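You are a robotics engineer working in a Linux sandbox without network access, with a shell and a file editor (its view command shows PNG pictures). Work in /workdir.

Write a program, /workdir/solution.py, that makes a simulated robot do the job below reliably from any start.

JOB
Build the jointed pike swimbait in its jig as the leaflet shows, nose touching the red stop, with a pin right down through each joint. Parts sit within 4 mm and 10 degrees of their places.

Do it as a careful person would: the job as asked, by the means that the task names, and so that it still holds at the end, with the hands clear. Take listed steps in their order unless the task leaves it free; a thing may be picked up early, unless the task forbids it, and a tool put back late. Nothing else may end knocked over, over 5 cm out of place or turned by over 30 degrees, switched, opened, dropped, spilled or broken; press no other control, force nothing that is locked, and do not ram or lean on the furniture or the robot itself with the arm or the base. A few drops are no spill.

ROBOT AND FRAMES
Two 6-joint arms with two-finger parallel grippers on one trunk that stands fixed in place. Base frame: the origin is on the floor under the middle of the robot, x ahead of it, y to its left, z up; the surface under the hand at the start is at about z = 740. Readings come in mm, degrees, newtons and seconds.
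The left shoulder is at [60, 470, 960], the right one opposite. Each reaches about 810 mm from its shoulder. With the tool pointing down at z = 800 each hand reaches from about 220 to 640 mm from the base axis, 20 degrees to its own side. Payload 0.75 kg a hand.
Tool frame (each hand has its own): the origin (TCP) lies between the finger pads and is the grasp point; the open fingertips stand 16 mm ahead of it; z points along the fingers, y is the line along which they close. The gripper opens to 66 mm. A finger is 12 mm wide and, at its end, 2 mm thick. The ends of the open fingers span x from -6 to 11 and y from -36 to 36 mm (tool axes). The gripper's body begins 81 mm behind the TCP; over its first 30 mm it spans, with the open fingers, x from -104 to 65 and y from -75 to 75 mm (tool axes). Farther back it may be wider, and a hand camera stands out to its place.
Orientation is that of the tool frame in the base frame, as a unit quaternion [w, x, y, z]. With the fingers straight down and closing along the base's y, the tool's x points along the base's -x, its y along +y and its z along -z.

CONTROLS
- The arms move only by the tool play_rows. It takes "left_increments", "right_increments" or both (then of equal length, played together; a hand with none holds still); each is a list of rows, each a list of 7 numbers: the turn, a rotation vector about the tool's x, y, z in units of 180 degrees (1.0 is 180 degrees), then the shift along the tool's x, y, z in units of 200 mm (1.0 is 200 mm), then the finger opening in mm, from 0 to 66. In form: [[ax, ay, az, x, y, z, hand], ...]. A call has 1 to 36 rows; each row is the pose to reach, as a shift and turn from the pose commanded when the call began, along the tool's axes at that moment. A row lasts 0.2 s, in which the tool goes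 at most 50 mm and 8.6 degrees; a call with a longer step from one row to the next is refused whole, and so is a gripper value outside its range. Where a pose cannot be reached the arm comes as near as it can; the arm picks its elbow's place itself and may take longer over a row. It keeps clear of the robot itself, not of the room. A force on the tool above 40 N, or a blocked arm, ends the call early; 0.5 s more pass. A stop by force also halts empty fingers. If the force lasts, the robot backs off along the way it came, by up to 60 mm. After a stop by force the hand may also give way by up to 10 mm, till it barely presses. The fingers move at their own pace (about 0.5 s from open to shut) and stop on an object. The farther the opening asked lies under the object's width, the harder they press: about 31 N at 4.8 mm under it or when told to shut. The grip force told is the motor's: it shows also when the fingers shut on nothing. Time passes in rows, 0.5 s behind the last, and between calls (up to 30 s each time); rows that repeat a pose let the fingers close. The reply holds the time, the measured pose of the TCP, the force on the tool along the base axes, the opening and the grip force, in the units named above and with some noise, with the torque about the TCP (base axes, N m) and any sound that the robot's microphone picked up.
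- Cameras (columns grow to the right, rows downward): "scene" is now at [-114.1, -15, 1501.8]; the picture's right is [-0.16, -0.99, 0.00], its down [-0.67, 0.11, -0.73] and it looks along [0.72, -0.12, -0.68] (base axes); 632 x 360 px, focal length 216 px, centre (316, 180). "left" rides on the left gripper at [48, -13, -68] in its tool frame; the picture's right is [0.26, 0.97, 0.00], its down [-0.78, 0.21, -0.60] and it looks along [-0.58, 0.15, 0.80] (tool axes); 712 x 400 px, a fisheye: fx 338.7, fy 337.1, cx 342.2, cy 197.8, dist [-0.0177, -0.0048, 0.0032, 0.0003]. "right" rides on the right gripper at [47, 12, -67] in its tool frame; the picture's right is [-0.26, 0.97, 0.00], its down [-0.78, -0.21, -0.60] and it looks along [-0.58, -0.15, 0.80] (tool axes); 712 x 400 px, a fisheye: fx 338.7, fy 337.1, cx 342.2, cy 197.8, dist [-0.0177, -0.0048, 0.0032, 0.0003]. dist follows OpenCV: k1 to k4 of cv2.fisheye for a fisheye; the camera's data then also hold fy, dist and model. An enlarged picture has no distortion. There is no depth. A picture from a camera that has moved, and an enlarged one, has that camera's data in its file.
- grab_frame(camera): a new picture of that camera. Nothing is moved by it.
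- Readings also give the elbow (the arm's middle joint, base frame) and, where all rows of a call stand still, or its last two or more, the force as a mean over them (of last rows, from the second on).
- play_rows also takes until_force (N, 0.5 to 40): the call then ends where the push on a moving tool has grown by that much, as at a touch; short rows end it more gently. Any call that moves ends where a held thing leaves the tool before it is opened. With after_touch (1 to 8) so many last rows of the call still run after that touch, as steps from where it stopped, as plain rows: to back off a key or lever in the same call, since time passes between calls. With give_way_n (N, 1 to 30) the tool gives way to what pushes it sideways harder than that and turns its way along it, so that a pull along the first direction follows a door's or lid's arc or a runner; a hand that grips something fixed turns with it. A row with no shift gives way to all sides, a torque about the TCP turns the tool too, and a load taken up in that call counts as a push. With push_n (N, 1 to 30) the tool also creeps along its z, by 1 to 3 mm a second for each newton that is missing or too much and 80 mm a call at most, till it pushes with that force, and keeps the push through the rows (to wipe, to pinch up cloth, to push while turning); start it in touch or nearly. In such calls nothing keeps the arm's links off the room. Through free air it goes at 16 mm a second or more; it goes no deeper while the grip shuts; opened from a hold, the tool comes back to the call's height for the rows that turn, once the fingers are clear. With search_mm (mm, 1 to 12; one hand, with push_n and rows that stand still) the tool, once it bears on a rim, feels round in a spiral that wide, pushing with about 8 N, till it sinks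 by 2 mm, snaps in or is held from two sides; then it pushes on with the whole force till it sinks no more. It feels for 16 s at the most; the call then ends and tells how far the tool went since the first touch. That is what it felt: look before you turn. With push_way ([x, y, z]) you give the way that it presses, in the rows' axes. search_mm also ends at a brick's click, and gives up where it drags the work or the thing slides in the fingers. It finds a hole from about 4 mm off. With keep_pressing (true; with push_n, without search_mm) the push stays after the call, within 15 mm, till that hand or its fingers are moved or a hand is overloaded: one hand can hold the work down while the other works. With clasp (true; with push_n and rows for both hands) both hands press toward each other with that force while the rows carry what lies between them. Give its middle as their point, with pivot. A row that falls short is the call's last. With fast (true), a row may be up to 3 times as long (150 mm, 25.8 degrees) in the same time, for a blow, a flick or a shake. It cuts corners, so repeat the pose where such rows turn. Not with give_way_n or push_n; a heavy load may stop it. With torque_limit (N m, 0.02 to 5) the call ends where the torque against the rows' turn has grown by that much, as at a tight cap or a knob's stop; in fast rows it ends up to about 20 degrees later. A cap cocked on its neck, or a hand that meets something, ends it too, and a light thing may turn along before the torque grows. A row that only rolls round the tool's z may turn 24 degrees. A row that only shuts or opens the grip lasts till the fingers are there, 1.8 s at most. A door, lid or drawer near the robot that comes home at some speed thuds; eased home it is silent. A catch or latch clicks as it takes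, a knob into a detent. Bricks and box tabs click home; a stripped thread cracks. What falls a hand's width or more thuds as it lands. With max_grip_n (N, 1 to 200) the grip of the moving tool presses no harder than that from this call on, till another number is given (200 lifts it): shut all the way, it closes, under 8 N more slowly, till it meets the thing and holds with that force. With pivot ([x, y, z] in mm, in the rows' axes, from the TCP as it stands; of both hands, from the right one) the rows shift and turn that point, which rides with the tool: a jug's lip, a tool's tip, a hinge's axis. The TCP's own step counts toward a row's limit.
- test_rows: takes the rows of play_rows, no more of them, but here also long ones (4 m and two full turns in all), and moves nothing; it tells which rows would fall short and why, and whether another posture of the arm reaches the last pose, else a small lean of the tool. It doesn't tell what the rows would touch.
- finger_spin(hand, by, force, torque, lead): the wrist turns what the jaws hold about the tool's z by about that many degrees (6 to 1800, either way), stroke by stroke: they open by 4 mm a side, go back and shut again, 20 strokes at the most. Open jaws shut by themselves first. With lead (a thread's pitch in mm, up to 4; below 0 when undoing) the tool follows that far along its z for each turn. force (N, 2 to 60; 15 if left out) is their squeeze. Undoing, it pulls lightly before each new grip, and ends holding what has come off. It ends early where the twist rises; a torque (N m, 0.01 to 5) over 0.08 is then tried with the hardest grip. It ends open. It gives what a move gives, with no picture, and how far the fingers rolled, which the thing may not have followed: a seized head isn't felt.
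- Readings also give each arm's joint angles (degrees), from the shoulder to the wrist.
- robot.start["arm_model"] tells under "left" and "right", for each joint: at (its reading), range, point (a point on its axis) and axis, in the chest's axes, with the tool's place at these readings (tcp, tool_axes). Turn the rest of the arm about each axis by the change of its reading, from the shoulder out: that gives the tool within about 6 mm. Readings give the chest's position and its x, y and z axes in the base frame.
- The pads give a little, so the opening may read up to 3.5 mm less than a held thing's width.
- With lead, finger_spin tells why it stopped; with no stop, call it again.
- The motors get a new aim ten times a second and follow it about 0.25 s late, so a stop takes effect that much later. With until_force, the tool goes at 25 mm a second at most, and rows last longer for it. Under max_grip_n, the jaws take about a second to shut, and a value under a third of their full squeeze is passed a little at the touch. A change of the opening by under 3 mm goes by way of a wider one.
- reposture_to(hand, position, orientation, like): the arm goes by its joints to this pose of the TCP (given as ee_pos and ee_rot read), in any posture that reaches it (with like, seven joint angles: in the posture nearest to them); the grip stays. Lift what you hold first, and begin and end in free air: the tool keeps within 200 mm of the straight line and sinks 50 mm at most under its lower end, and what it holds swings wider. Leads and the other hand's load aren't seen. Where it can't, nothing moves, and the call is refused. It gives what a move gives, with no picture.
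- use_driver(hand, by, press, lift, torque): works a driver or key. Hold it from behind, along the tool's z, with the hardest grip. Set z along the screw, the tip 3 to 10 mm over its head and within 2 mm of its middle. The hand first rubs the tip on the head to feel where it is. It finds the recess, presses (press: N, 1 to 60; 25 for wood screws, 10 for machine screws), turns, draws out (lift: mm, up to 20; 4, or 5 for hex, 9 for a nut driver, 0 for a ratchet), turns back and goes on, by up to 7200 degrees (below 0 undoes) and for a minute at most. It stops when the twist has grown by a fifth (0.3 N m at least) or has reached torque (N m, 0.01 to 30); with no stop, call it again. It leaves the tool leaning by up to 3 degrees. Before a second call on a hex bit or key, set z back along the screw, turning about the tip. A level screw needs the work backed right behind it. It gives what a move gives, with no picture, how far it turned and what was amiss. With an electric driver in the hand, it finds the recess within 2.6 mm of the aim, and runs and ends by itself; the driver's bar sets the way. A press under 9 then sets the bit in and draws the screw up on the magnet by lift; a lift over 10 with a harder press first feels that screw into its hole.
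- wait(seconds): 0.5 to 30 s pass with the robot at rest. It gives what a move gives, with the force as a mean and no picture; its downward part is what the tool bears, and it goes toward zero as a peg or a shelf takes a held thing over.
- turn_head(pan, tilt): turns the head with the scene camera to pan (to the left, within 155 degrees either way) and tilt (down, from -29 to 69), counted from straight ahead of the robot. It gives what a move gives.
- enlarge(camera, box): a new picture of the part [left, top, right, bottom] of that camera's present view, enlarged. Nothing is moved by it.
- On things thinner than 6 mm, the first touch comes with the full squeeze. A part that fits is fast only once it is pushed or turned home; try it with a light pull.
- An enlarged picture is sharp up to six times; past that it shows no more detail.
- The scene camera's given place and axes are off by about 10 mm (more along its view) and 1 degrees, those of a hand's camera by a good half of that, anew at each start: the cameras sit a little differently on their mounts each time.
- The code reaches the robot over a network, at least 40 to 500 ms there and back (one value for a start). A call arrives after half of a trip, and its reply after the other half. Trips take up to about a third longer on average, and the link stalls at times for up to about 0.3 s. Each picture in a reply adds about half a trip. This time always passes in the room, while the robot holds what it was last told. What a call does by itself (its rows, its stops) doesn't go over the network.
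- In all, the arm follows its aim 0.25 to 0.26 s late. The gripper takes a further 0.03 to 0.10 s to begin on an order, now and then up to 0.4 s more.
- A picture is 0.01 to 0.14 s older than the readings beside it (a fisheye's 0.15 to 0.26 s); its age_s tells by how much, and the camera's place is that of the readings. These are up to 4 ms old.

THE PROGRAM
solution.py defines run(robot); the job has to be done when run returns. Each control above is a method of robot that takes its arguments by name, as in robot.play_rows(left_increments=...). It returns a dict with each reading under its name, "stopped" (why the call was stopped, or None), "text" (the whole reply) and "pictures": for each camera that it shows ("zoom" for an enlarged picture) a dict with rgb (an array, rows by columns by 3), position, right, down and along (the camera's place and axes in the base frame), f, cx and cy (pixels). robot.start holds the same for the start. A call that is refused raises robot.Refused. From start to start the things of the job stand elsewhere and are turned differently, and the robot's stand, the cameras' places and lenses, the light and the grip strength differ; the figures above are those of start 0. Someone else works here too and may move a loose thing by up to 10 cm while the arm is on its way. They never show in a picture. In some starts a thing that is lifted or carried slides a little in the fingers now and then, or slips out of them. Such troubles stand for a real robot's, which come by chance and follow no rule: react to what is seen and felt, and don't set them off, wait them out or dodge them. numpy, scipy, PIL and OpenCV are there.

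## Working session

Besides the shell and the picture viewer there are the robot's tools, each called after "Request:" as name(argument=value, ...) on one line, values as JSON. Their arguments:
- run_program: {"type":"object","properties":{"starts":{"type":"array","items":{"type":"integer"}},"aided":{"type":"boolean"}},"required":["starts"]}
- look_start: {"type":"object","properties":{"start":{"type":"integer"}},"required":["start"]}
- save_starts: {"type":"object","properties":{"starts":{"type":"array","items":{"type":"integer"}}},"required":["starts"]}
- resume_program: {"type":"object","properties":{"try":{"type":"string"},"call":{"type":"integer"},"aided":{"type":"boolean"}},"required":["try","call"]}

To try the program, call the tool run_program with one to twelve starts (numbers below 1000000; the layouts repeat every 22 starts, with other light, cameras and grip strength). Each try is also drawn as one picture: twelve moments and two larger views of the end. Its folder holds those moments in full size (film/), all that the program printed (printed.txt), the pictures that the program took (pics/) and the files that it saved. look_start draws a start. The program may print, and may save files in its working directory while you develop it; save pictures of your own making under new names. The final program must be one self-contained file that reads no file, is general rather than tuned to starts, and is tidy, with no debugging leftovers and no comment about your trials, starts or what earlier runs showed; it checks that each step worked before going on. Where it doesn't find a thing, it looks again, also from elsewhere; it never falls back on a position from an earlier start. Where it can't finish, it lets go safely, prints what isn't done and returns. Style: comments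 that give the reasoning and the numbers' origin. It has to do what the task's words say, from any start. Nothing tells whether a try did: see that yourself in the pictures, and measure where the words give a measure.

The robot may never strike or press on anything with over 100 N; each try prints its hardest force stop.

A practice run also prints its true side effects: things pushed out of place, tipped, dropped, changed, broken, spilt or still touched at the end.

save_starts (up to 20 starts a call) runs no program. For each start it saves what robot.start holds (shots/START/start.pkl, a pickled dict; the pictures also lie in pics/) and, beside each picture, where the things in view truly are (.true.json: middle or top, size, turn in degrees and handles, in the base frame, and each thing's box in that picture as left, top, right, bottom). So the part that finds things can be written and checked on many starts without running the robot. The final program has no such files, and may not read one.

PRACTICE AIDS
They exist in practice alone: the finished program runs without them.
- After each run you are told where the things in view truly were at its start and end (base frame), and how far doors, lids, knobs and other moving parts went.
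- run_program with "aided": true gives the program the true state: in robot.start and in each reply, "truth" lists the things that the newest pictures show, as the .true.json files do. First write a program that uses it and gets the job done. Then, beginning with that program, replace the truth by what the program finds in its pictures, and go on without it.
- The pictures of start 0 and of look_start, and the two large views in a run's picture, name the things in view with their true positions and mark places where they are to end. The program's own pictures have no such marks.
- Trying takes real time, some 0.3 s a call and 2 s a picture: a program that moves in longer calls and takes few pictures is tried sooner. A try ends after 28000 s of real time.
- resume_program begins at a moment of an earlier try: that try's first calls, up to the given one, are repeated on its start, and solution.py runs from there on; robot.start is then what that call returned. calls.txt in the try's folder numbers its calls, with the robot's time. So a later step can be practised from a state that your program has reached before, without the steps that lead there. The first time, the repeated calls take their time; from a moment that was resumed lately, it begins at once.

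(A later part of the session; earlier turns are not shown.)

Request:
run_program(starts=[66,67,68,69,72,73,79,80,81,82,83,85], aided=true)

```text
start 66: the program crashed; ended at 44 s after 20 calls; force stops 0; side effects: none; picture: runs/029_start66/film.png
truly, at the start (base frame, mm): pike head middle [379.0, 300.0, 761.0], turned -109.0 degrees; pike chest segment middle [466.0, 223.0, 773.0], turned -5.0 degrees; pike belly segment middle [389.0, 1.0, 762.0], turned -178.0 degrees; pike tail segment middle [585.0, 369.0, 772.0], turned 75.0 degrees; tail fin middle [600.0, 73.0, 774.0], turned -90.0 degrees; dorsal fin middle [600.0, -22.0, 779.0], turned -90.0 degrees; swimbait jig middle [485.0, 48.0, 771.0], turned -90.0 degrees; swimbait board middle [530.0, 50.0, 756.0], turned -90.0 degrees
truly, at the end (base frame, mm): pike head middle [379.0, 300.0, 761.0], turned -109.0 degrees; pike chest segment middle [466.0, 223.0, 773.0], turned -5.0 degrees; pike belly segment middle [389.0, 1.0, 762.0], turned -178.0 degrees; pike tail segment middle [585.0, 369.0, 772.0], turned 75.0 degrees; tail fin middle [600.0, 73.0, 774.0], turned -90.0 degrees; dorsal fin middle [600.0, -22.0, 779.0], turned -90.0 degrees; swimbait jig middle [485.0, 48.0, 771.0], turned -90.0 degrees; swimbait board middle [530.0, 50.0, 756.0], turned -90.0 degrees; yellow lead middle [521.0, -500.0, 742.0]; swimbait leaflet middle [762.0, 103.0, 873.0], turned -90.0 degrees; black lead middle [521.0, -415.0, 742.0]; yellow plug middle [648.0, -520.0, 747.0], turned -90.0 degrees; yellow plug middle [648.0, -480.0, 747.0], turned -90.0 degrees; yellow lead middle [520.0, 515.0, 742.0]; black plug middle [646.0, -435.0, 747.0], turned -90.0 degrees; black plug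 middle [646.0, -395.0, 747.0], turned -90.0 degrees
olution.py", line 2244, in checkpoint
    f=_io.BytesIO(); _P(f).dump(job); open('state_%d.pkl'%DBG.calls,'wb').write(f.getvalue()); note('=== CHECKPOINT',tag)
                     ~~~~~~~~~~^^^^^
_pickle.PicklingError: Can't pickle <class '<run_path>.Trouble'>: import of module '<run_path>' failed

Traceback (most recent call last):
  File "solution.py", line 2269, in run
    checkpoint(DBG.job,'end'); _truth(); note('real %.0f s, %d pictures'%(_time.time()-t0,len(DBG.pics))); pickle.dump(DBG.pics,open('pics.pkl','wb')); pickle.dump(DBG.moves,open('moves.pkl','wb'))
    ~~~~~~~~~~^^^^^^^^^^^^^^^
  File "solution.py", line 2244, in checkpoint
    f=_io.BytesIO(); _P(f).dump(job); open('state_%d.pkl'%DBG.calls,'wb').write(f.getvalue()); note('=== CHECKPOINT',tag)
                     ~~~~~~~~~~^^^^^
_pickle.PicklingError: Can't pickle <class '<run_path>.Trouble'>: import of module '<run_path>' failed

start 67: the program crashed; ended at 46 s after 22 calls; force stops 0; side effects: none; picture: runs/029_start67/film.png
truly, at the start (base frame, mm): pike head middle [455.0, 333.0, 772.0], turned -76.0 degrees; pike chest segment middle [608.0, 330.0, 773.0], turned -9.0 degrees; pike belly segment middle [442.0, -223.0, 773.0], turned 150.0 degrees; pike tail segment middle [519.0, 341.0, 772.0], turned -115.0 degrees; tail fin middle [600.0, 73.0, 774.0], turned -90.0 degrees; dorsal fin middle [600.0, -22.0, 779.0], turned -90.0 degrees; swimbait jig middle [485.0, 48.0, 771.0], turned -90.0 degrees; swimbait board middle [530.0, 50.0, 756.0], turned -90.0 degrees
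truly, at the end (base frame, mm): pike head middle [455.0, 333.0, 772.0], turned -76.0 degrees; pike chest segment middle [608.0, 330.0, 773.0], turned -9.0 degrees; pike belly segment middle [442.0, -223.0, 773.0], turned 150.0 degrees; pike tail segment middle [519.0, 341.0, 772.0], turned -115.0 degrees; tail fin middle [600.0, 73.0, 774.0], turned -90.0 degrees; dorsal fin middle [600.0, -22.0, 779.0], turned -90.0 degrees; swimbait jig middle [485.0, 48.0, 771.0], turned -90.0 degrees; swimbait board middle [530.0, 50.0, 756.0], turned -90.0 degrees; yellow lead middle [521.0, -500.0, 742.0]; black lead middle [521.0, -415.0, 742.0]; swimbait leaflet middle [811.0, 75.0, 873.0], turned -91.0 degrees; yellow plug middle [648.0, -520.0, 747.0], turned -90.0 degrees; yellow plug middle [648.0, -480.0, 747.0], turned -90.0 degrees; black plug middle [646.0, -435.0, 747.0], turned -90.0 degrees; black plug middle [646.0, -395.0, 747.0], turned -90.0 degrees; yellow lead middle [520.0, 515.0, 742.0]
olution.py", line 2244, in checkpoint
    f=_io.BytesIO(); _P(f).dump(job); open('state_%d.pkl'%DBG.calls,'wb').write(f.getvalue()); note('=== CHECKPOINT',tag)
                     ~~~~~~~~~~^^^^^
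_pickle.PicklingError: Can't pickle <class '<run_path>.Trouble'>: import of module '<run_path>' failed

Traceback (most recent call last):
  File "solution.py", line 2269, in run
    checkpoint(DBG.job,'end'); _truth(); note('real %.0f s, %d pictures'%(_time.time()-t0,len(DBG.pics))); pickle.dump(DBG.pics,open('pics.pkl','wb')); pickle.dump(DBG.moves,open('moves.pkl','wb'))
    ~~~~~~~~~~^^^^^^^^^^^^^^^
  File "solution.py", line 2244, in checkpoint
    f=_io.BytesIO(); _P(f).dump(job); open('state_%d.pkl'%DBG.calls,'wb').write(f.getvalue()); note('=== CHECKPOINT',tag)
                     ~~~~~~~~~~^^^^^
_pickle.PicklingError: Can't pickle <class '<run_path>.Trouble'>: import of module '<run_path>' failed

start 68: the program crashed; ended at 52 s after 21 calls; force stops 0; side effects: none; picture: runs/029_start68/film.png
truly, at the start (base frame, mm): pike head middle [588.0, 174.0, 772.0], turned 177.0 degrees; pike chest segment middle [607.0, 276.0, 773.0], turned -134.0 degrees; pike belly segment middle [382.0, 155.0, 765.0], turned -25.0 degrees; pike tail segment middle [526.0, 433.0, 751.0], turned 34.0 degrees; tail fin middle [600.0, 72.0, 774.0], turned -90.0 degrees; dorsal fin middle [600.0, -22.0, 779.0], turned -90.0 degrees; yellow lead middle [520.0, -500.0, 742.0]; swimbait jig middle [485.0, 47.0, 771.0], turned -90.0 degrees; swimbait board middle [530.0, 50.0, 756.0], turned -90.0 degrees; black lead middle [521.0, -415.0, 742.0]
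truly, at the end (base frame, mm): pike head middle [588.0, 174.0, 772.0], turned 177.0 degrees; pike chest segment middle [607.0, 276.0, 773.0], turned -134.0 degrees; pike belly segment middle [382.0, 155.0, 765.0], turned -25.0 degrees; pike tail segment middle [526.0, 433.0, 751.0], turned 34.0 degrees; tail fin middle [600.0, 72.0, 774.0], turned -90.0 degrees; dorsal fin middle [600.0, -22.0, 779.0], turned -90.0 degrees; swimbait jig middle [485.0, 47.0, 771.0], turned -90.0 degrees; swimbait board middle [530.0, 50.0, 756.0], turned -90.0 degrees; yellow lead middle [520.0, -500.0, 742.0]; black lead middle [521.0, -415.0, 742.0]; swimbait leaflet middle [783.0, 81.0, 873.0], turned -88.0 degrees; yellow plug middle [648.0, -520.0, 747.0], turned -90.0 degrees; yellow plug middle [648.0, -480.0, 747.0], turned -90.0 degrees; black plug middle [646.0, -435.0, 747.0], turned -90.0 degrees; black plug middle [646.0, -395.0, 747.0], turned -90.0 degrees; yellow lead middle [520.0, 515.0, 742.0]
olution.py", line 2244, in checkpoint
    f=_io.BytesIO(); _P(f).dump(job); open('state_%d.pkl'%DBG.calls,'wb').write(f.getvalue()); note('=== CHECKPOINT',tag)
                     ~~~~~~~~~~^^^^^
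_pickle.PicklingError: Can't pickle <class '<run_path>.Trouble'>: import of module '<run_path>' failed

Traceback (most recent call last):
  File "solution.py", line 2269, in run
    checkpoint(DBG.job,'end'); _truth(); note('real %.0f s, %d pictures'%(_time.time()-t0,len(DBG.pics))); pickle.dump(DBG.pics,open('pics.pkl','wb')); pickle.dump(DBG.moves,open('moves.pkl','wb'))
    ~~~~~~~~~~^^^^^^^^^^^^^^^
  File "solution.py", line 2244, in checkpoint
    f=_io.BytesIO(); _P(f).dump(job); open('state_%d.pkl'%DBG.calls,'wb').write(f.getvalue()); note('=== CHECKPOINT',tag)
                     ~~~~~~~~~~^^^^^
_pickle.PicklingError: Can't pickle <class '<run_path>.Trouble'>: import of module '<run_path>' failed

start 69: the program crashed; ended at 48 s after 19 calls; force stops 0; side effects: none; picture: runs/029_start69/film.png
truly, at the start (base frame, mm): pike head middle [402.0, 339.0, 771.0], turned 150.0 degrees; pike chest segment middle [484.0, 357.0, 773.0], turned 95.0 degrees; pike belly segment middle [440.0, -220.0, 773.0], turned 14.0 degrees; pike tail segment middle [447.0, 267.0, 772.0], turned -50.0 degrees; tail fin middle [600.0, 72.0, 774.0], turned -90.0 degrees; dorsal fin middle [600.0, -22.0, 779.0], turned -90.0 degrees; swimbait jig middle [485.0, 47.0, 771.0], turned -90.0 degrees; swimbait board middle [530.0, 50.0, 756.0], turned -90.0 degrees; black lead middle [521.0, -415.0, 742.0]
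truly, at the end (base frame, mm): pike head middle [402.0, 339.0, 771.0], turned 150.0 degrees; pike chest segment middle [484.0, 357.0, 773.0], turned 95.0 degrees; pike belly segment middle [440.0, -220.0, 773.0], turned 14.0 degrees; pike tail segment middle [447.0, 267.0, 772.0], turned -50.0 degrees; hinge pin middle [559.0, -139.0, 772.0], turned -90.0 degrees; hinge pin middle [559.0, -174.0, 772.0], turned -90.0 degrees; hinge pin middle [559.0, -209.0, 772.0], turned -90.0 degrees; tail fin middle [600.0, 72.0, 774.0], turned -90.0 degrees; dorsal fin middle [600.0, -22.0, 779.0], turned -90.0 degrees; swimbait jig middle [485.0, 47.0, 771.0], turned -90.0 degrees; swimbait board middle [530.0, 50.0, 756.0], turned -90.0 degrees; yellow lead middle [520.0, -500.0, 742.0]; black lead middle [521.0, -415.0, 742.0]; swimbait leaflet middle [801.0, 41.0, 873.0], turned -94.0 degrees; yellow plug middle [648.0, -520.0, 747.0], turned -90.0 degrees; yellow plug middle [648.0, -480.0, 747.0], turned -90.0 degrees
olution.py", line 2244, in checkpoint
    f=_io.BytesIO(); _P(f).dump(job); open('state_%d.pkl'%DBG.calls,'wb').write(f.getvalue()); note('=== CHECKPOINT',tag)
                     ~~~~~~~~~~^^^^^
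_pickle.PicklingError: Can't pickle <class '<run_path>.Trouble'>: import of module '<run_path>' failed

Traceback (most recent call last):
  File "solution.py", line 2269, in run
    checkpoint(DBG.job,'end'); _truth(); note('real %.0f s, %d pictures'%(_time.time()-t0,len(DBG.pics))); pickle.dump(DBG.pics,open('pics.pkl','wb')); pickle.dump(DBG.moves,open('moves.pkl','wb'))
    ~~~~~~~~~~^^^^^^^^^^^^^^^
  File "solution.py", line 2244, in checkpoint
    f=_io.BytesIO(); _P(f).dump(job); open('state_%d.pkl'%DBG.calls,'wb').write(f.getvalue()); note('=== CHECKPOINT',tag)
                     ~~~~~~~~~~^^^^^
_pickle.PicklingError: Can't pickle <class '<run_path>.Trouble'>: import of module '<run_path>' failed

start 72: the program crashed; ended at 45 s after 20 calls; force stops 0; side effects: none; picture: runs/029_start72/film.png
truly, at the start (base frame, mm): pike head middle [369.0, 293.0, 752.0], turned 55.0 degrees; pike chest segment middle [555.0, 302.0, 773.0], turned -5.0 degrees; pike belly segment middle [550.0, -277.0, 773.0], turned -82.0 degrees; pike tail segment middle [395.0, 129.0, 761.0], turned 99.0 degrees; hinge pin middle [559.0, -139.0, 772.0], turned -90.0 degrees; hinge pin middle [559.0, -174.0, 772.0], turned -90.0 degrees; hinge pin middle [559.0, -209.0, 772.0], turned -90.0 degrees; tail fin middle [600.0, 73.0, 774.0], turned -90.0 degrees; dorsal fin middle [600.0, -22.0, 779.0], turned -90.0 degrees; swimbait jig middle [485.0, 48.0, 771.0], turned -90.0 degrees; black lead middle [521.0, -415.0, 742.0]; swimbait board middle [530.0, 50.0, 756.0], turned -90.0 degrees; black plug middle [646.0, -395.0, 747.0], turned -90.0 degrees; yellow lead middle [521.0, -500.0, 742.0]; black plug middle [646.0, -435.0, 747.0], turned -90.0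 degrees
truly, at the end (base frame, mm): pike head middle [369.0, 293.0, 752.0], turned 55.0 degrees; pike chest segment middle [555.0, 302.0, 773.0], turned -5.0 degrees; pike belly segment middle [550.0, -277.0, 773.0], turned -82.0 degrees; pike tail segment middle [395.0, 129.0, 761.0], turned 99.0 degrees; hinge pin middle [559.0, -139.0, 772.0], turned -90.0 degrees; tail fin middle [600.0, 73.0, 774.0], turned -90.0 degrees; dorsal fin middle [600.0, -22.0, 779.0], turned -90.0 degrees; swimbait jig middle [485.0, 48.0, 771.0], turned -90.0 degrees; swimbait board middle [530.0, 50.0, 756.0], turned -90.0 degrees; yellow lead middle [521.0, -500.0, 742.0]; black lead middle [521.0, -415.0, 742.0]; swimbait leaflet middle [782.0, 105.0, 873.0], turned -85.0 degrees; yellow plug middle [648.0, -520.0, 747.0], turned -90.0 degrees; yellow plug middle [648.0, -480.0, 747.0], turned -90.0 degrees; black plug middle [646.0, -435.0, 747.0], turned -90.0 degrees; yellow lead middle [520.0, 515.0, 742.0]
olution.py", line 2244, in checkpoint
    f=_io.BytesIO(); _P(f).dump(job); open('state_%d.pkl'%DBG.calls,'wb').write(f.getvalue()); note('=== CHECKPOINT',tag)
                     ~~~~~~~~~~^^^^^
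_pickle.PicklingError: Can't pickle <class '<run_path>.Trouble'>: import of module '<run_path>' failed

Traceback (most recent call last):
  File "solution.py", line 2269, in run
    checkpoint(DBG.job,'end'); _truth(); note('real %.0f s, %d pictures'%(_time.time()-t0,len(DBG.pics))); pickle.dump(DBG.pics,open('pics.pkl','wb')); pickle.dump(DBG.moves,open('moves.pkl','wb'))
    ~~~~~~~~~~^^^^^^^^^^^^^^^
  File "solution.py", line 2244, in checkpoint
    f=_io.BytesIO(); _P(f).dump(job); open('state_%d.pkl'%DBG.calls,'wb').write(f.getvalue()); note('=== CHECKPOINT',tag)
                     ~~~~~~~~~~^^^^^
_pickle.PicklingError: Can't pickle <class '<run_path>.Trouble'>: import of module '<run_path>' failed

start 73: the program crashed; ended at 50 s after 22 calls; force stops 0; side effects: none; picture: runs/029_start73/film.png
truly, at the start (base frame, mm): pike head middle [446.0, 310.0, 772.0], turned 139.0 degrees; pike chest segment middle [624.0, 370.0, 773.0], turned -8.0 degrees; pike belly segment middle [629.0, -263.0, 773.0], turned -1.0 degrees; pike tail segment middle [382.0, 202.0, 763.0], turned 11.0 degrees; tail fin middle [600.0, 72.0, 774.0], turned -90.0 degrees; dorsal fin middle [600.0, -22.0, 779.0], turned -90.0 degrees; swimbait jig middle [485.0, 47.0, 771.0], turned -90.0 degrees; swimbait board middle [530.0, 50.0, 756.0], turned -90.0 degrees
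truly, at the end (base frame, mm): pike head middle [446.0, 310.0, 772.0], turned 139.0 degrees; pike chest segment middle [624.0, 370.0, 773.0], turned -8.0 degrees; pike belly segment middle [629.0, -263.0, 773.0], turned -1.0 degrees; pike tail segment middle [382.0, 202.0, 763.0], turned 11.0 degrees; hinge pin middle [559.0, -139.0, 772.0], turned -90.0 degrees; hinge pin middle [559.0, -174.0, 772.0], turned -90.0 degrees; hinge pin middle [559.0, -209.0, 772.0], turned -90.0 degrees; tail fin middle [600.0, 72.0, 774.0], turned -90.0 degrees; dorsal fin middle [600.0, -22.0, 779.0], turned -90.0 degrees; swimbait jig middle [485.0, 47.0, 771.0], turned -90.0 degrees; swimbait board middle [530.0, 50.0, 756.0], turned -90.0 degrees; yellow lead middle [520.0, -500.0, 742.0]; black lead middle [521.0, -415.0, 742.0]; swimbait leaflet middle [787.0, 87.0, 873.0], turned -87.0 degrees; yellow plug middle [648.0, -520.0, 747.0], turned -90.0 degrees; yellow plug middle [648.0, -480.0, 747.0], turned -90.0 degrees
olution.py", line 2244, in checkpoint
    f=_io.BytesIO(); _P(f).dump(job); open('state_%d.pkl'%DBG.calls,'wb').write(f.getvalue()); note('=== CHECKPOINT',tag)
                     ~~~~~~~~~~^^^^^
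_pickle.PicklingError: Can't pickle <class '<run_path>.Trouble'>: import of module '<run_path>' failed

Traceback (most recent call last):
  File "solution.py", line 2269, in run
    checkpoint(DBG.job,'end'); _truth(); note('real %.0f s, %d pictures'%(_time.time()-t0,len(DBG.pics))); pickle.dump(DBG.pics,open('pics.pkl','wb')); pickle.dump(DBG.moves,open('moves.pkl','wb'))
    ~~~~~~~~~~^^^^^^^^^^^^^^^
  File "solution.py", line 2244, in checkpoint
    f=_io.BytesIO(); _P(f).dump(job); open('state_%d.pkl'%DBG.calls,'wb').write(f.getvalue()); note('=== CHECKPOINT',tag)
                     ~~~~~~~~~~^^^^^
_pickle.PicklingError: Can't pickle <class '<run_path>.Trouble'>: import of module '<run_path>' failed

start 79: the program crashed; ended at 45 s after 22 calls; force stops 0; side effects: none; picture: runs/029_start79/film.png
truly, at the start (base frame, mm): pike head middle [388.0, 190.0, 761.0], turned -95.0 degrees; pike chest segment middle [593.0, 187.0, 773.0], turned -168.0 degrees; pike belly segment middle [377.0, -9.0, 762.0], turned 105.0 degrees; pike tail segment middle [526.0, 363.0, 772.0], turned 47.0 degrees; tail fin middle [600.0, 73.0, 774.0], turned -90.0 degrees; dorsal fin middle [600.0, -22.0, 779.0], turned -90.0 degrees; swimbait jig middle [485.0, 48.0, 771.0], turned -90.0 degrees; swimbait board middle [530.0, 50.0, 756.0], turned -90.0 degrees
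truly, at the end (base frame, mm): pike head middle [388.0, 190.0, 761.0], turned -95.0 degrees; pike chest segment middle [593.0, 187.0, 773.0], turned -168.0 degrees; pike belly segment middle [377.0, -9.0, 762.0], turned 105.0 degrees; pike tail segment middle [526.0, 363.0, 772.0], turned 47.0 degrees; tail fin middle [600.0, 73.0, 774.0], turned -90.0 degrees; dorsal fin middle [600.0, -22.0, 779.0], turned -90.0 degrees; swimbait jig middle [485.0, 48.0, 771.0], turned -90.0 degrees; swimbait board middle [530.0, 50.0, 756.0], turned -90.0 degrees; yellow lead middle [521.0, -500.0, 742.0]; black lead middle [521.0, -415.0, 742.0]; swimbait leaflet middle [809.0, -4.0, 873.0], turned -94.0 degrees; yellow plug middle [648.0, -520.0, 747.0], turned -90.0 degrees; yellow plug middle [648.0, -480.0, 747.0], turned -90.0 degrees; black plug middle [646.0, -435.0, 747.0], turned -90.0 degrees; black plug middle [646.0, -395.0, 747.0], turned -90.0 degrees
olution.py", line 2244, in checkpoint
    f=_io.BytesIO(); _P(f).dump(job); open('state_%d.pkl'%DBG.calls,'wb').write(f.getvalue()); note('=== CHECKPOINT',tag)
                     ~~~~~~~~~~^^^^^
_pickle.PicklingError: Can't pickle <class '<run_path>.Trouble'>: import of module '<run_path>' failed

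Traceback (most recent call last):
  File "solution.py", line 2269, in run
    checkpoint(DBG.job,'end'); _truth(); note('real %.0f s, %d pictures'%(_time.time()-t0,len(DBG.pics))); pickle.dump(DBG.pics,open('pics.pkl','wb')); pickle.dump(DBG.moves,open('moves.pkl','wb'))
    ~~~~~~~~~~^^^^^^^^^^^^^^^
  File "solution.py", line 2244, in checkpoint
    f=_io.BytesIO(); _P(f).dump(job); open('state_%d.pkl'%DBG.calls,'wb').write(f.getvalue()); note('=== CHECKPOINT',tag)
                     ~~~~~~~~~~^^^^^
_pickle.PicklingError: Can't pickle <class '<run_path>.Trouble'>: import of module '<run_path>' failed

start 80: the program crashed; ended at 50 s after 21 calls; force stops 0; side effects: none; picture: runs/029_start80/film.png
truly, at the start (base frame, mm): pike head middle [563.0, 397.0, 772.0], turned 90.0 degrees; pike chest segment middle [609.0, 249.0, 773.0], turned 28.0 degrees; pike belly segment middle [462.0, -167.0, 773.0], turned -158.0 degrees; pike tail segment middle [382.0, 182.0, 761.0], turned 31.0 degrees; hinge pin middle [559.0, -89.0, 772.0], turned -90.0 degrees; hinge pin middle [559.0, -124.0, 772.0], turned -90.0 degrees; hinge pin middle [559.0, -159.0, 772.0], turned -90.0 degrees; tail fin middle [600.0, 122.0, 774.0], turned -90.0 degrees; dorsal fin middle [600.0, 28.0, 779.0], turned -90.0 degrees; swimbait jig middle [485.0, 97.0, 771.0], turned -90.0 degrees; swimbait board middle [530.0, 100.0, 756.0], turned -90.0 degrees; black lead middle [521.0, -365.0, 742.0]; yellow lead middle [520.0, -450.0, 742.0]
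truly, at the end (base frame, mm): pike head middle [563.0, 397.0, 772.0], turned 90.0 degrees; pike chest segment middle [609.0, 249.0, 773.0], turned 28.0 degrees; pike belly segment middle [462.0, -167.0, 773.0], turned -158.0 degrees; pike tail segment middle [382.0, 182.0, 761.0], turned 31.0 degrees; hinge pin middle [559.0, -89.0, 772.0], turned -90.0 degrees; tail fin middle [600.0, 122.0, 774.0], turned -90.0 degrees; dorsal fin middle [600.0, 28.0, 779.0], turned -90.0 degrees; swimbait jig middle [485.0, 97.0, 771.0], turned -90.0 degrees; swimbait board middle [530.0, 100.0, 756.0], turned -90.0 degrees; swimbait leaflet middle [812.0, 164.0, 873.0], turned -86.0 degrees; yellow lead middle [520.0, -450.0, 742.0]; yellow lead middle [520.0, 565.0, 742.0]; yellow plug middle [648.0, 545.0, 747.0], turned -90.0 degrees; black lead middle [521.0, -365.0, 742.0]; yellow plug middle [648.0, 585.0, 747.0], turned -90.0 degrees; yellow plug middle [648.0, -470.0, 747.0], turned -90.0 degrees
olution.py", line 2244, in checkpoint
    f=_io.BytesIO(); _P(f).dump(job); open('state_%d.pkl'%DBG.calls,'wb').write(f.getvalue()); note('=== CHECKPOINT',tag)
                     ~~~~~~~~~~^^^^^
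_pickle.PicklingError: Can't pickle <class '<run_path>.Trouble'>: import of module '<run_path>' failed

Traceback (most recent call last):
  File "solution.py", line 2269, in run
    checkpoint(DBG.job,'end'); _truth(); note('real %.0f s, %d pictures'%(_time.time()-t0,len(DBG.pics))); pickle.dump(DBG.pics,open('pics.pkl','wb')); pickle.dump(DBG.moves,open('moves.pkl','wb'))
    ~~~~~~~~~~^^^^^^^^^^^^^^^
  File "solution.py", line 2244, in checkpoint
    f=_io.BytesIO(); _P(f).dump(job); open('state_%d.pkl'%DBG.calls,'wb').write(f.getvalue()); note('=== CHECKPOINT',tag)
                     ~~~~~~~~~~^^^^^
_pickle.PicklingError: Can't pickle <class '<run_path>.Trouble'>: import of module '<run_path>' failed

start 81: the program crashed; ended at 46 s after 21 calls; force stops 0; side effects: none; picture: runs/029_start81/film.png
truly, at the start (base frame, mm): pike head middle [642.0, 346.0, 772.0], turned 132.0 degrees; pike chest segment middle [522.0, 270.0, 773.0], turned 71.0 degrees; pike belly segment middle [385.0, 31.0, 762.0], turned -169.0 degrees; pike tail segment middle [372.0, 176.0, 761.0], turned -134.0 degrees; tail fin middle [600.0, 72.0, 774.0], turned -90.0 degrees; dorsal fin middle [600.0, -22.0, 779.0], turned -90.0 degrees; swimbait jig middle [485.0, 47.0, 771.0], turned -90.0 degrees; swimbait board middle [530.0, 50.0, 756.0], turned -90.0 degrees
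truly, at the end (base frame, mm): pike head middle [642.0, 346.0, 772.0], turned 132.0 degrees; pike chest segment middle [522.0, 270.0, 773.0], turned 71.0 degrees; pike belly segment middle [385.0, 31.0, 762.0], turned -169.0 degrees; pike tail segment middle [372.0, 176.0, 761.0], turned -134.0 degrees; tail fin middle [600.0, 72.0, 774.0], turned -90.0 degrees; dorsal fin middle [600.0, -22.0, 779.0], turned -90.0 degrees; swimbait jig middle [485.0, 47.0, 771.0], turned -90.0 degrees; swimbait board middle [530.0, 50.0, 756.0], turned -90.0 degrees; yellow lead middle [520.0, -500.0, 742.0]; black lead middle [521.0, -415.0, 742.0]; swimbait leaflet middle [796.0, 39.0, 873.0], turned -94.0 degrees; yellow plug middle [648.0, -520.0, 747.0], turned -90.0 degrees; yellow plug middle [648.0, -480.0, 747.0], turned -90.0 degrees; black plug middle [646.0, -435.0, 747.0], turned -90.0 degrees; black plug middle [646.0, -395.0, 747.0], turned -90.0 degrees; yellow lead middle [520.0, 515.0, 742.0]
olution.py", line 2244, in checkpoint
    f=_io.BytesIO(); _P(f).dump(job); open('state_%d.pkl'%DBG.calls,'wb').write(f.getvalue()); note('=== CHECKPOINT',tag)
                     ~~~~~~~~~~^^^^^
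_pickle.PicklingError: Can't pickle <class '<run_path>.Trouble'>: import of module '<run_path>' failed

Traceback (most recent call last):
  File "solution.py", line 2269, in run
    checkpoint(DBG.job,'end'); _truth(); note('real %.0f s, %d pictures'%(_time.time()-t0,len(DBG.pics))); pickle.dump(DBG.pics,open('pics.pkl','wb')); pickle.dump(DBG.moves,open('moves.pkl','wb'))
    ~~~~~~~~~~^^^^^^^^^^^^^^^
  File "solution.py", line 2244, in checkpoint
    f=_io.BytesIO(); _P(f).dump(job); open('state_%d.pkl'%DBG.calls,'wb').write(f.getvalue()); note('=== CHECKPOINT',tag)
                     ~~~~~~~~~~^^^^^
_pickle.PicklingError: Can't pickle <class '<run_path>.Trouble'>: import of module '<run_path>' failed

start 82: the program crashed; ended at 44 s after 20 calls; force stops 0; side effects: none; picture: runs/029_start82/film.png
truly, at the start (base frame, mm): pike head middle [407.0, 291.0, 772.0], turned 54.0 degrees; pike chest segment middle [571.0, 289.0, 773.0], turned -9.0 degrees; pike belly segment middle [372.0, 95.0, 762.0], turned -109.0 degrees; pike tail segment middle [607.0, 371.0, 772.0], turned -136.0 degrees; hinge pin middle [559.0, -139.0, 772.0], turned -90.0 degrees; hinge pin middle [559.0, -174.0, 772.0], turned -90.0 degrees; hinge pin middle [559.0, -209.0, 772.0], turned -90.0 degrees; tail fin middle [600.0, 73.0, 774.0], turned -90.0 degrees; dorsal fin middle [600.0, -22.0, 779.0], turned -90.0 degrees; swimbait jig middle [485.0, 48.0, 771.0], turned -90.0 degrees; swimbait board middle [530.0, 50.0, 756.0], turned -90.0 degrees
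truly, at the end (base frame, mm): pike head middle [407.0, 291.0, 772.0], turned 54.0 degrees; pike chest segment middle [571.0, 289.0, 773.0], turned -9.0 degrees; pike belly segment middle [372.0, 95.0, 762.0], turned -109.0 degrees; pike tail segment middle [607.0, 371.0, 772.0], turned -136.0 degrees; hinge pin middle [559.0, -139.0, 772.0], turned -90.0 degrees; tail fin middle [600.0, 73.0, 774.0], turned -90.0 degrees; dorsal fin middle [600.0, -22.0, 779.0], turned -90.0 degrees; swimbait jig middle [485.0, 48.0, 771.0], turned -90.0 degrees; swimbait board middle [530.0, 50.0, 756.0], turned -90.0 degrees; yellow lead middle [521.0, -500.0, 742.0]; black lead middle [521.0, -415.0, 742.0]; swimbait leaflet middle [807.0, 135.0, 873.0], turned -84.0 degrees; yellow plug middle [648.0, -520.0, 747.0], turned -90.0 degrees; yellow plug middle [648.0, -480.0, 747.0], turned -90.0 degrees; black plug middle [646.0, -435.0, 747.0], turned -90.0 degrees; yellow lead middle [520.0, 515.0, 742.0]
olution.py", line 2244, in checkpoint
    f=_io.BytesIO(); _P(f).dump(job); open('state_%d.pkl'%DBG.calls,'wb').write(f.getvalue()); note('=== CHECKPOINT',tag)
                     ~~~~~~~~~~^^^^^
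_pickle.PicklingError: Can't pickle <class '<run_path>.Trouble'>: import of module '<run_path>' failed

Traceback (most recent call last):
  File "solution.py", line 2269, in run
    checkpoint(DBG.job,'end'); _truth(); note('real %.0f s, %d pictures'%(_time.time()-t0,len(DBG.pics))); pickle.dump(DBG.pics,open('pics.pkl','wb')); pickle.dump(DBG.moves,open('moves.pkl','wb'))
    ~~~~~~~~~~^^^^^^^^^^^^^^^
  File "solution.py", line 2244, in checkpoint
    f=_io.BytesIO(); _P(f).dump(job); open('state_%d.pkl'%DBG.calls,'wb').write(f.getvalue()); note('=== CHECKPOINT',tag)
                     ~~~~~~~~~~^^^^^
_pickle.PicklingError: Can't pickle <class '<run_path>.Trouble'>: import of module '<run_path>' failed

start 83: the program crashed; ended at 40 s after 19 calls; force stops 0; side effects: none; picture: runs/029_start83/film.png
truly, at the start (base frame, mm): pike head middle [615.0, 177.0, 772.0], turned 123.0 degrees; pike chest segment middle [633.0, 348.0, 773.0], turned -179.0 degrees; pike belly segment middle [368.0, -11.0, 762.0], turned 29.0 degrees; pike tail segment middle [461.0, 240.0, 772.0], turned -57.0 degrees; hinge pin middle [559.0, -139.0, 772.0], turned -90.0 degrees; hinge pin middle [559.0, -174.0, 772.0], turned -90.0 degrees; hinge pin middle [559.0, -209.0, 772.0], turned -90.0 degrees; tail fin middle [600.0, 72.0, 774.0], turned -90.0 degrees; dorsal fin middle [600.0, -22.0, 779.0], turned -90.0 degrees; swimbait jig middle [485.0, 47.0, 771.0], turned -90.0 degrees; swimbait board middle [530.0, 50.0, 756.0], turned -90.0 degrees; black lead middle [521.0, -415.0, 742.0]; black plug middle [646.0, -395.0, 747.0], turned -90.0 degrees; yellow lead middle [520.0, -500.0, 742.0]; black plug middle [646.0, -435.0, 747.0], turned -90.0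 degrees
truly, at the end (base frame, mm): pike head middle [615.0, 177.0, 772.0], turned 123.0 degrees; pike chest segment middle [633.0, 348.0, 773.0], turned -179.0 degrees; pike belly segment middle [368.0, -11.0, 762.0], turned 29.0 degrees; pike tail segment middle [461.0, 240.0, 772.0], turned -57.0 degrees; hinge pin middle [559.0, -139.0, 772.0], turned -90.0 degrees; tail fin middle [600.0, 72.0, 774.0], turned -90.0 degrees; dorsal fin middle [600.0, -22.0, 779.0], turned -90.0 degrees; swimbait jig middle [485.0, 47.0, 771.0], turned -90.0 degrees; swimbait board middle [530.0, 50.0, 756.0], turned -90.0 degrees; yellow lead middle [520.0, -500.0, 742.0]; black lead middle [521.0, -415.0, 742.0]; swimbait leaflet middle [793.0, 25.0, 873.0], turned -89.0 degrees; yellow plug middle [648.0, -520.0, 747.0], turned -90.0 degrees; yellow plug middle [648.0, -480.0, 747.0], turned -90.0 degrees; black plug middle [646.0, -435.0, 747.0], turned -90.0 degrees; black plug middle [646.0, -395.0, 747.0], turned -90.0 degrees
olution.py", line 2244, in checkpoint
    f=_io.BytesIO(); _P(f).dump(job); open('state_%d.pkl'%DBG.calls,'wb').write(f.getvalue()); note('=== CHECKPOINT',tag)
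                     ~~~~~~~~~~^^^^^
_pickle.PicklingError: Can't pickle <class '<run_path>.Trouble'>: import of module '<run_path>' failed

Traceback (most recent call last):
  File "solution.py", line 2269, in run
    checkpoint(DBG.job,'end'); _truth(); note('real %.0f s, %d pictures'%(_time.time()-t0,len(DBG.pics))); pickle.dump(DBG.pics,open('pics.pkl','wb')); pickle.dump(DBG.moves,open('moves.pkl','wb'))
    ~~~~~~~~~~^^^^^^^^^^^^^^^
  File "solution.py", line 2244, in checkpoint
    f=_io.BytesIO(); _P(f).dump(job); open('state_%d.pkl'%DBG.calls,'wb').write(f.getvalue()); note('=== CHECKPOINT',tag)
                     ~~~~~~~~~~^^^^^
_pickle.PicklingError: Can't pickle <class '<run_path>.Trouble'>: import of module '<run_path>' failed

start 85: the program crashed; ended at 48 s after 22 calls; force stops 0; side effects: none; picture: runs/029_start85/film.png
truly, at the start (base frame, mm): pike head middle [587.0, 369.0, 772.0], turned 106.0 degrees; pike chest segment middle [471.0, 361.0, 773.0], turned -125.0 degrees; pike belly segment middle [380.0, -3.0, 762.0], turned -105.0 degrees; pike tail segment middle [389.0, 97.0, 761.0], turned 151.0 degrees; tail fin middle [600.0, 72.0, 774.0], turned -90.0 degrees; dorsal fin middle [600.0, -22.0, 779.0], turned -90.0 degrees; swimbait jig middle [485.0, 47.0, 771.0], turned -90.0 degrees; swimbait board middle [530.0, 50.0, 756.0], turned -90.0 degrees
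truly, at the end (base frame, mm): pike head middle [587.0, 369.0, 772.0], turned 106.0 degrees; pike chest segment middle [471.0, 361.0, 773.0], turned -125.0 degrees; pike belly segment middle [380.0, -3.0, 762.0], turned -105.0 degrees; pike tail segment middle [389.0, 97.0, 761.0], turned 151.0 degrees; hinge pin middle [559.0, -139.0, 772.0], turned -90.0 degrees; hinge pin middle [559.0, -174.0, 772.0], turned -90.0 degrees; tail fin middle [600.0, 72.0, 774.0], turned -90.0 degrees; dorsal fin middle [600.0, -22.0, 779.0], turned -90.0 degrees; swimbait jig middle [485.0, 47.0, 771.0], turned -90.0 degrees; swimbait board middle [530.0, 50.0, 756.0], turned -90.0 degrees; yellow lead middle [520.0, -500.0, 742.0]; black lead middle [521.0, -415.0, 742.0]; swimbait leaflet middle [790.0, 78.0, 873.0], turned -93.0 degrees; yellow plug middle [648.0, -520.0, 747.0], turned -90.0 degrees; yellow plug middle [648.0, -480.0, 747.0], turned -90.0 degrees; black plug middle [646.0, -435.0, 747.0], turned -90.0 degrees
olution.py", line 2244, in checkpoint
    f=_io.BytesIO(); _P(f).dump(job); open('state_%d.pkl'%DBG.calls,'wb').write(f.getvalue()); note('=== CHECKPOINT',tag)
                     ~~~~~~~~~~^^^^^
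_pickle.PicklingError: Can't pickle <class '<run_path>.Trouble'>: import of module '<run_path>' failed

Traceback (most recent call last):
  File "solution.py", line 2269, in run
    checkpoint(DBG.job,'end'); _truth(); note('real %.0f s, %d pictures'%(_time.time()-t0,len(DBG.pics))); pickle.dump(DBG.pics,open('pics.pkl','wb')); pickle.dump(DBG.moves,open('moves.pkl','wb'))
    ~~~~~~~~~~^^^^^^^^^^^^^^^
  File "solution.py", line 2244, in checkpoint
    f=_io.BytesIO(); _P(f).dump(job); open('state_%d.pkl'%DBG.calls,'wb').write(f.getvalue()); note('=== CHECKPOINT',tag)
                     ~~~~~~~~~~^^^^^
_pickle.PicklingError: Can't pickle <class '<run_path>.Trouble'>: import of module '<run_path>' failed
```

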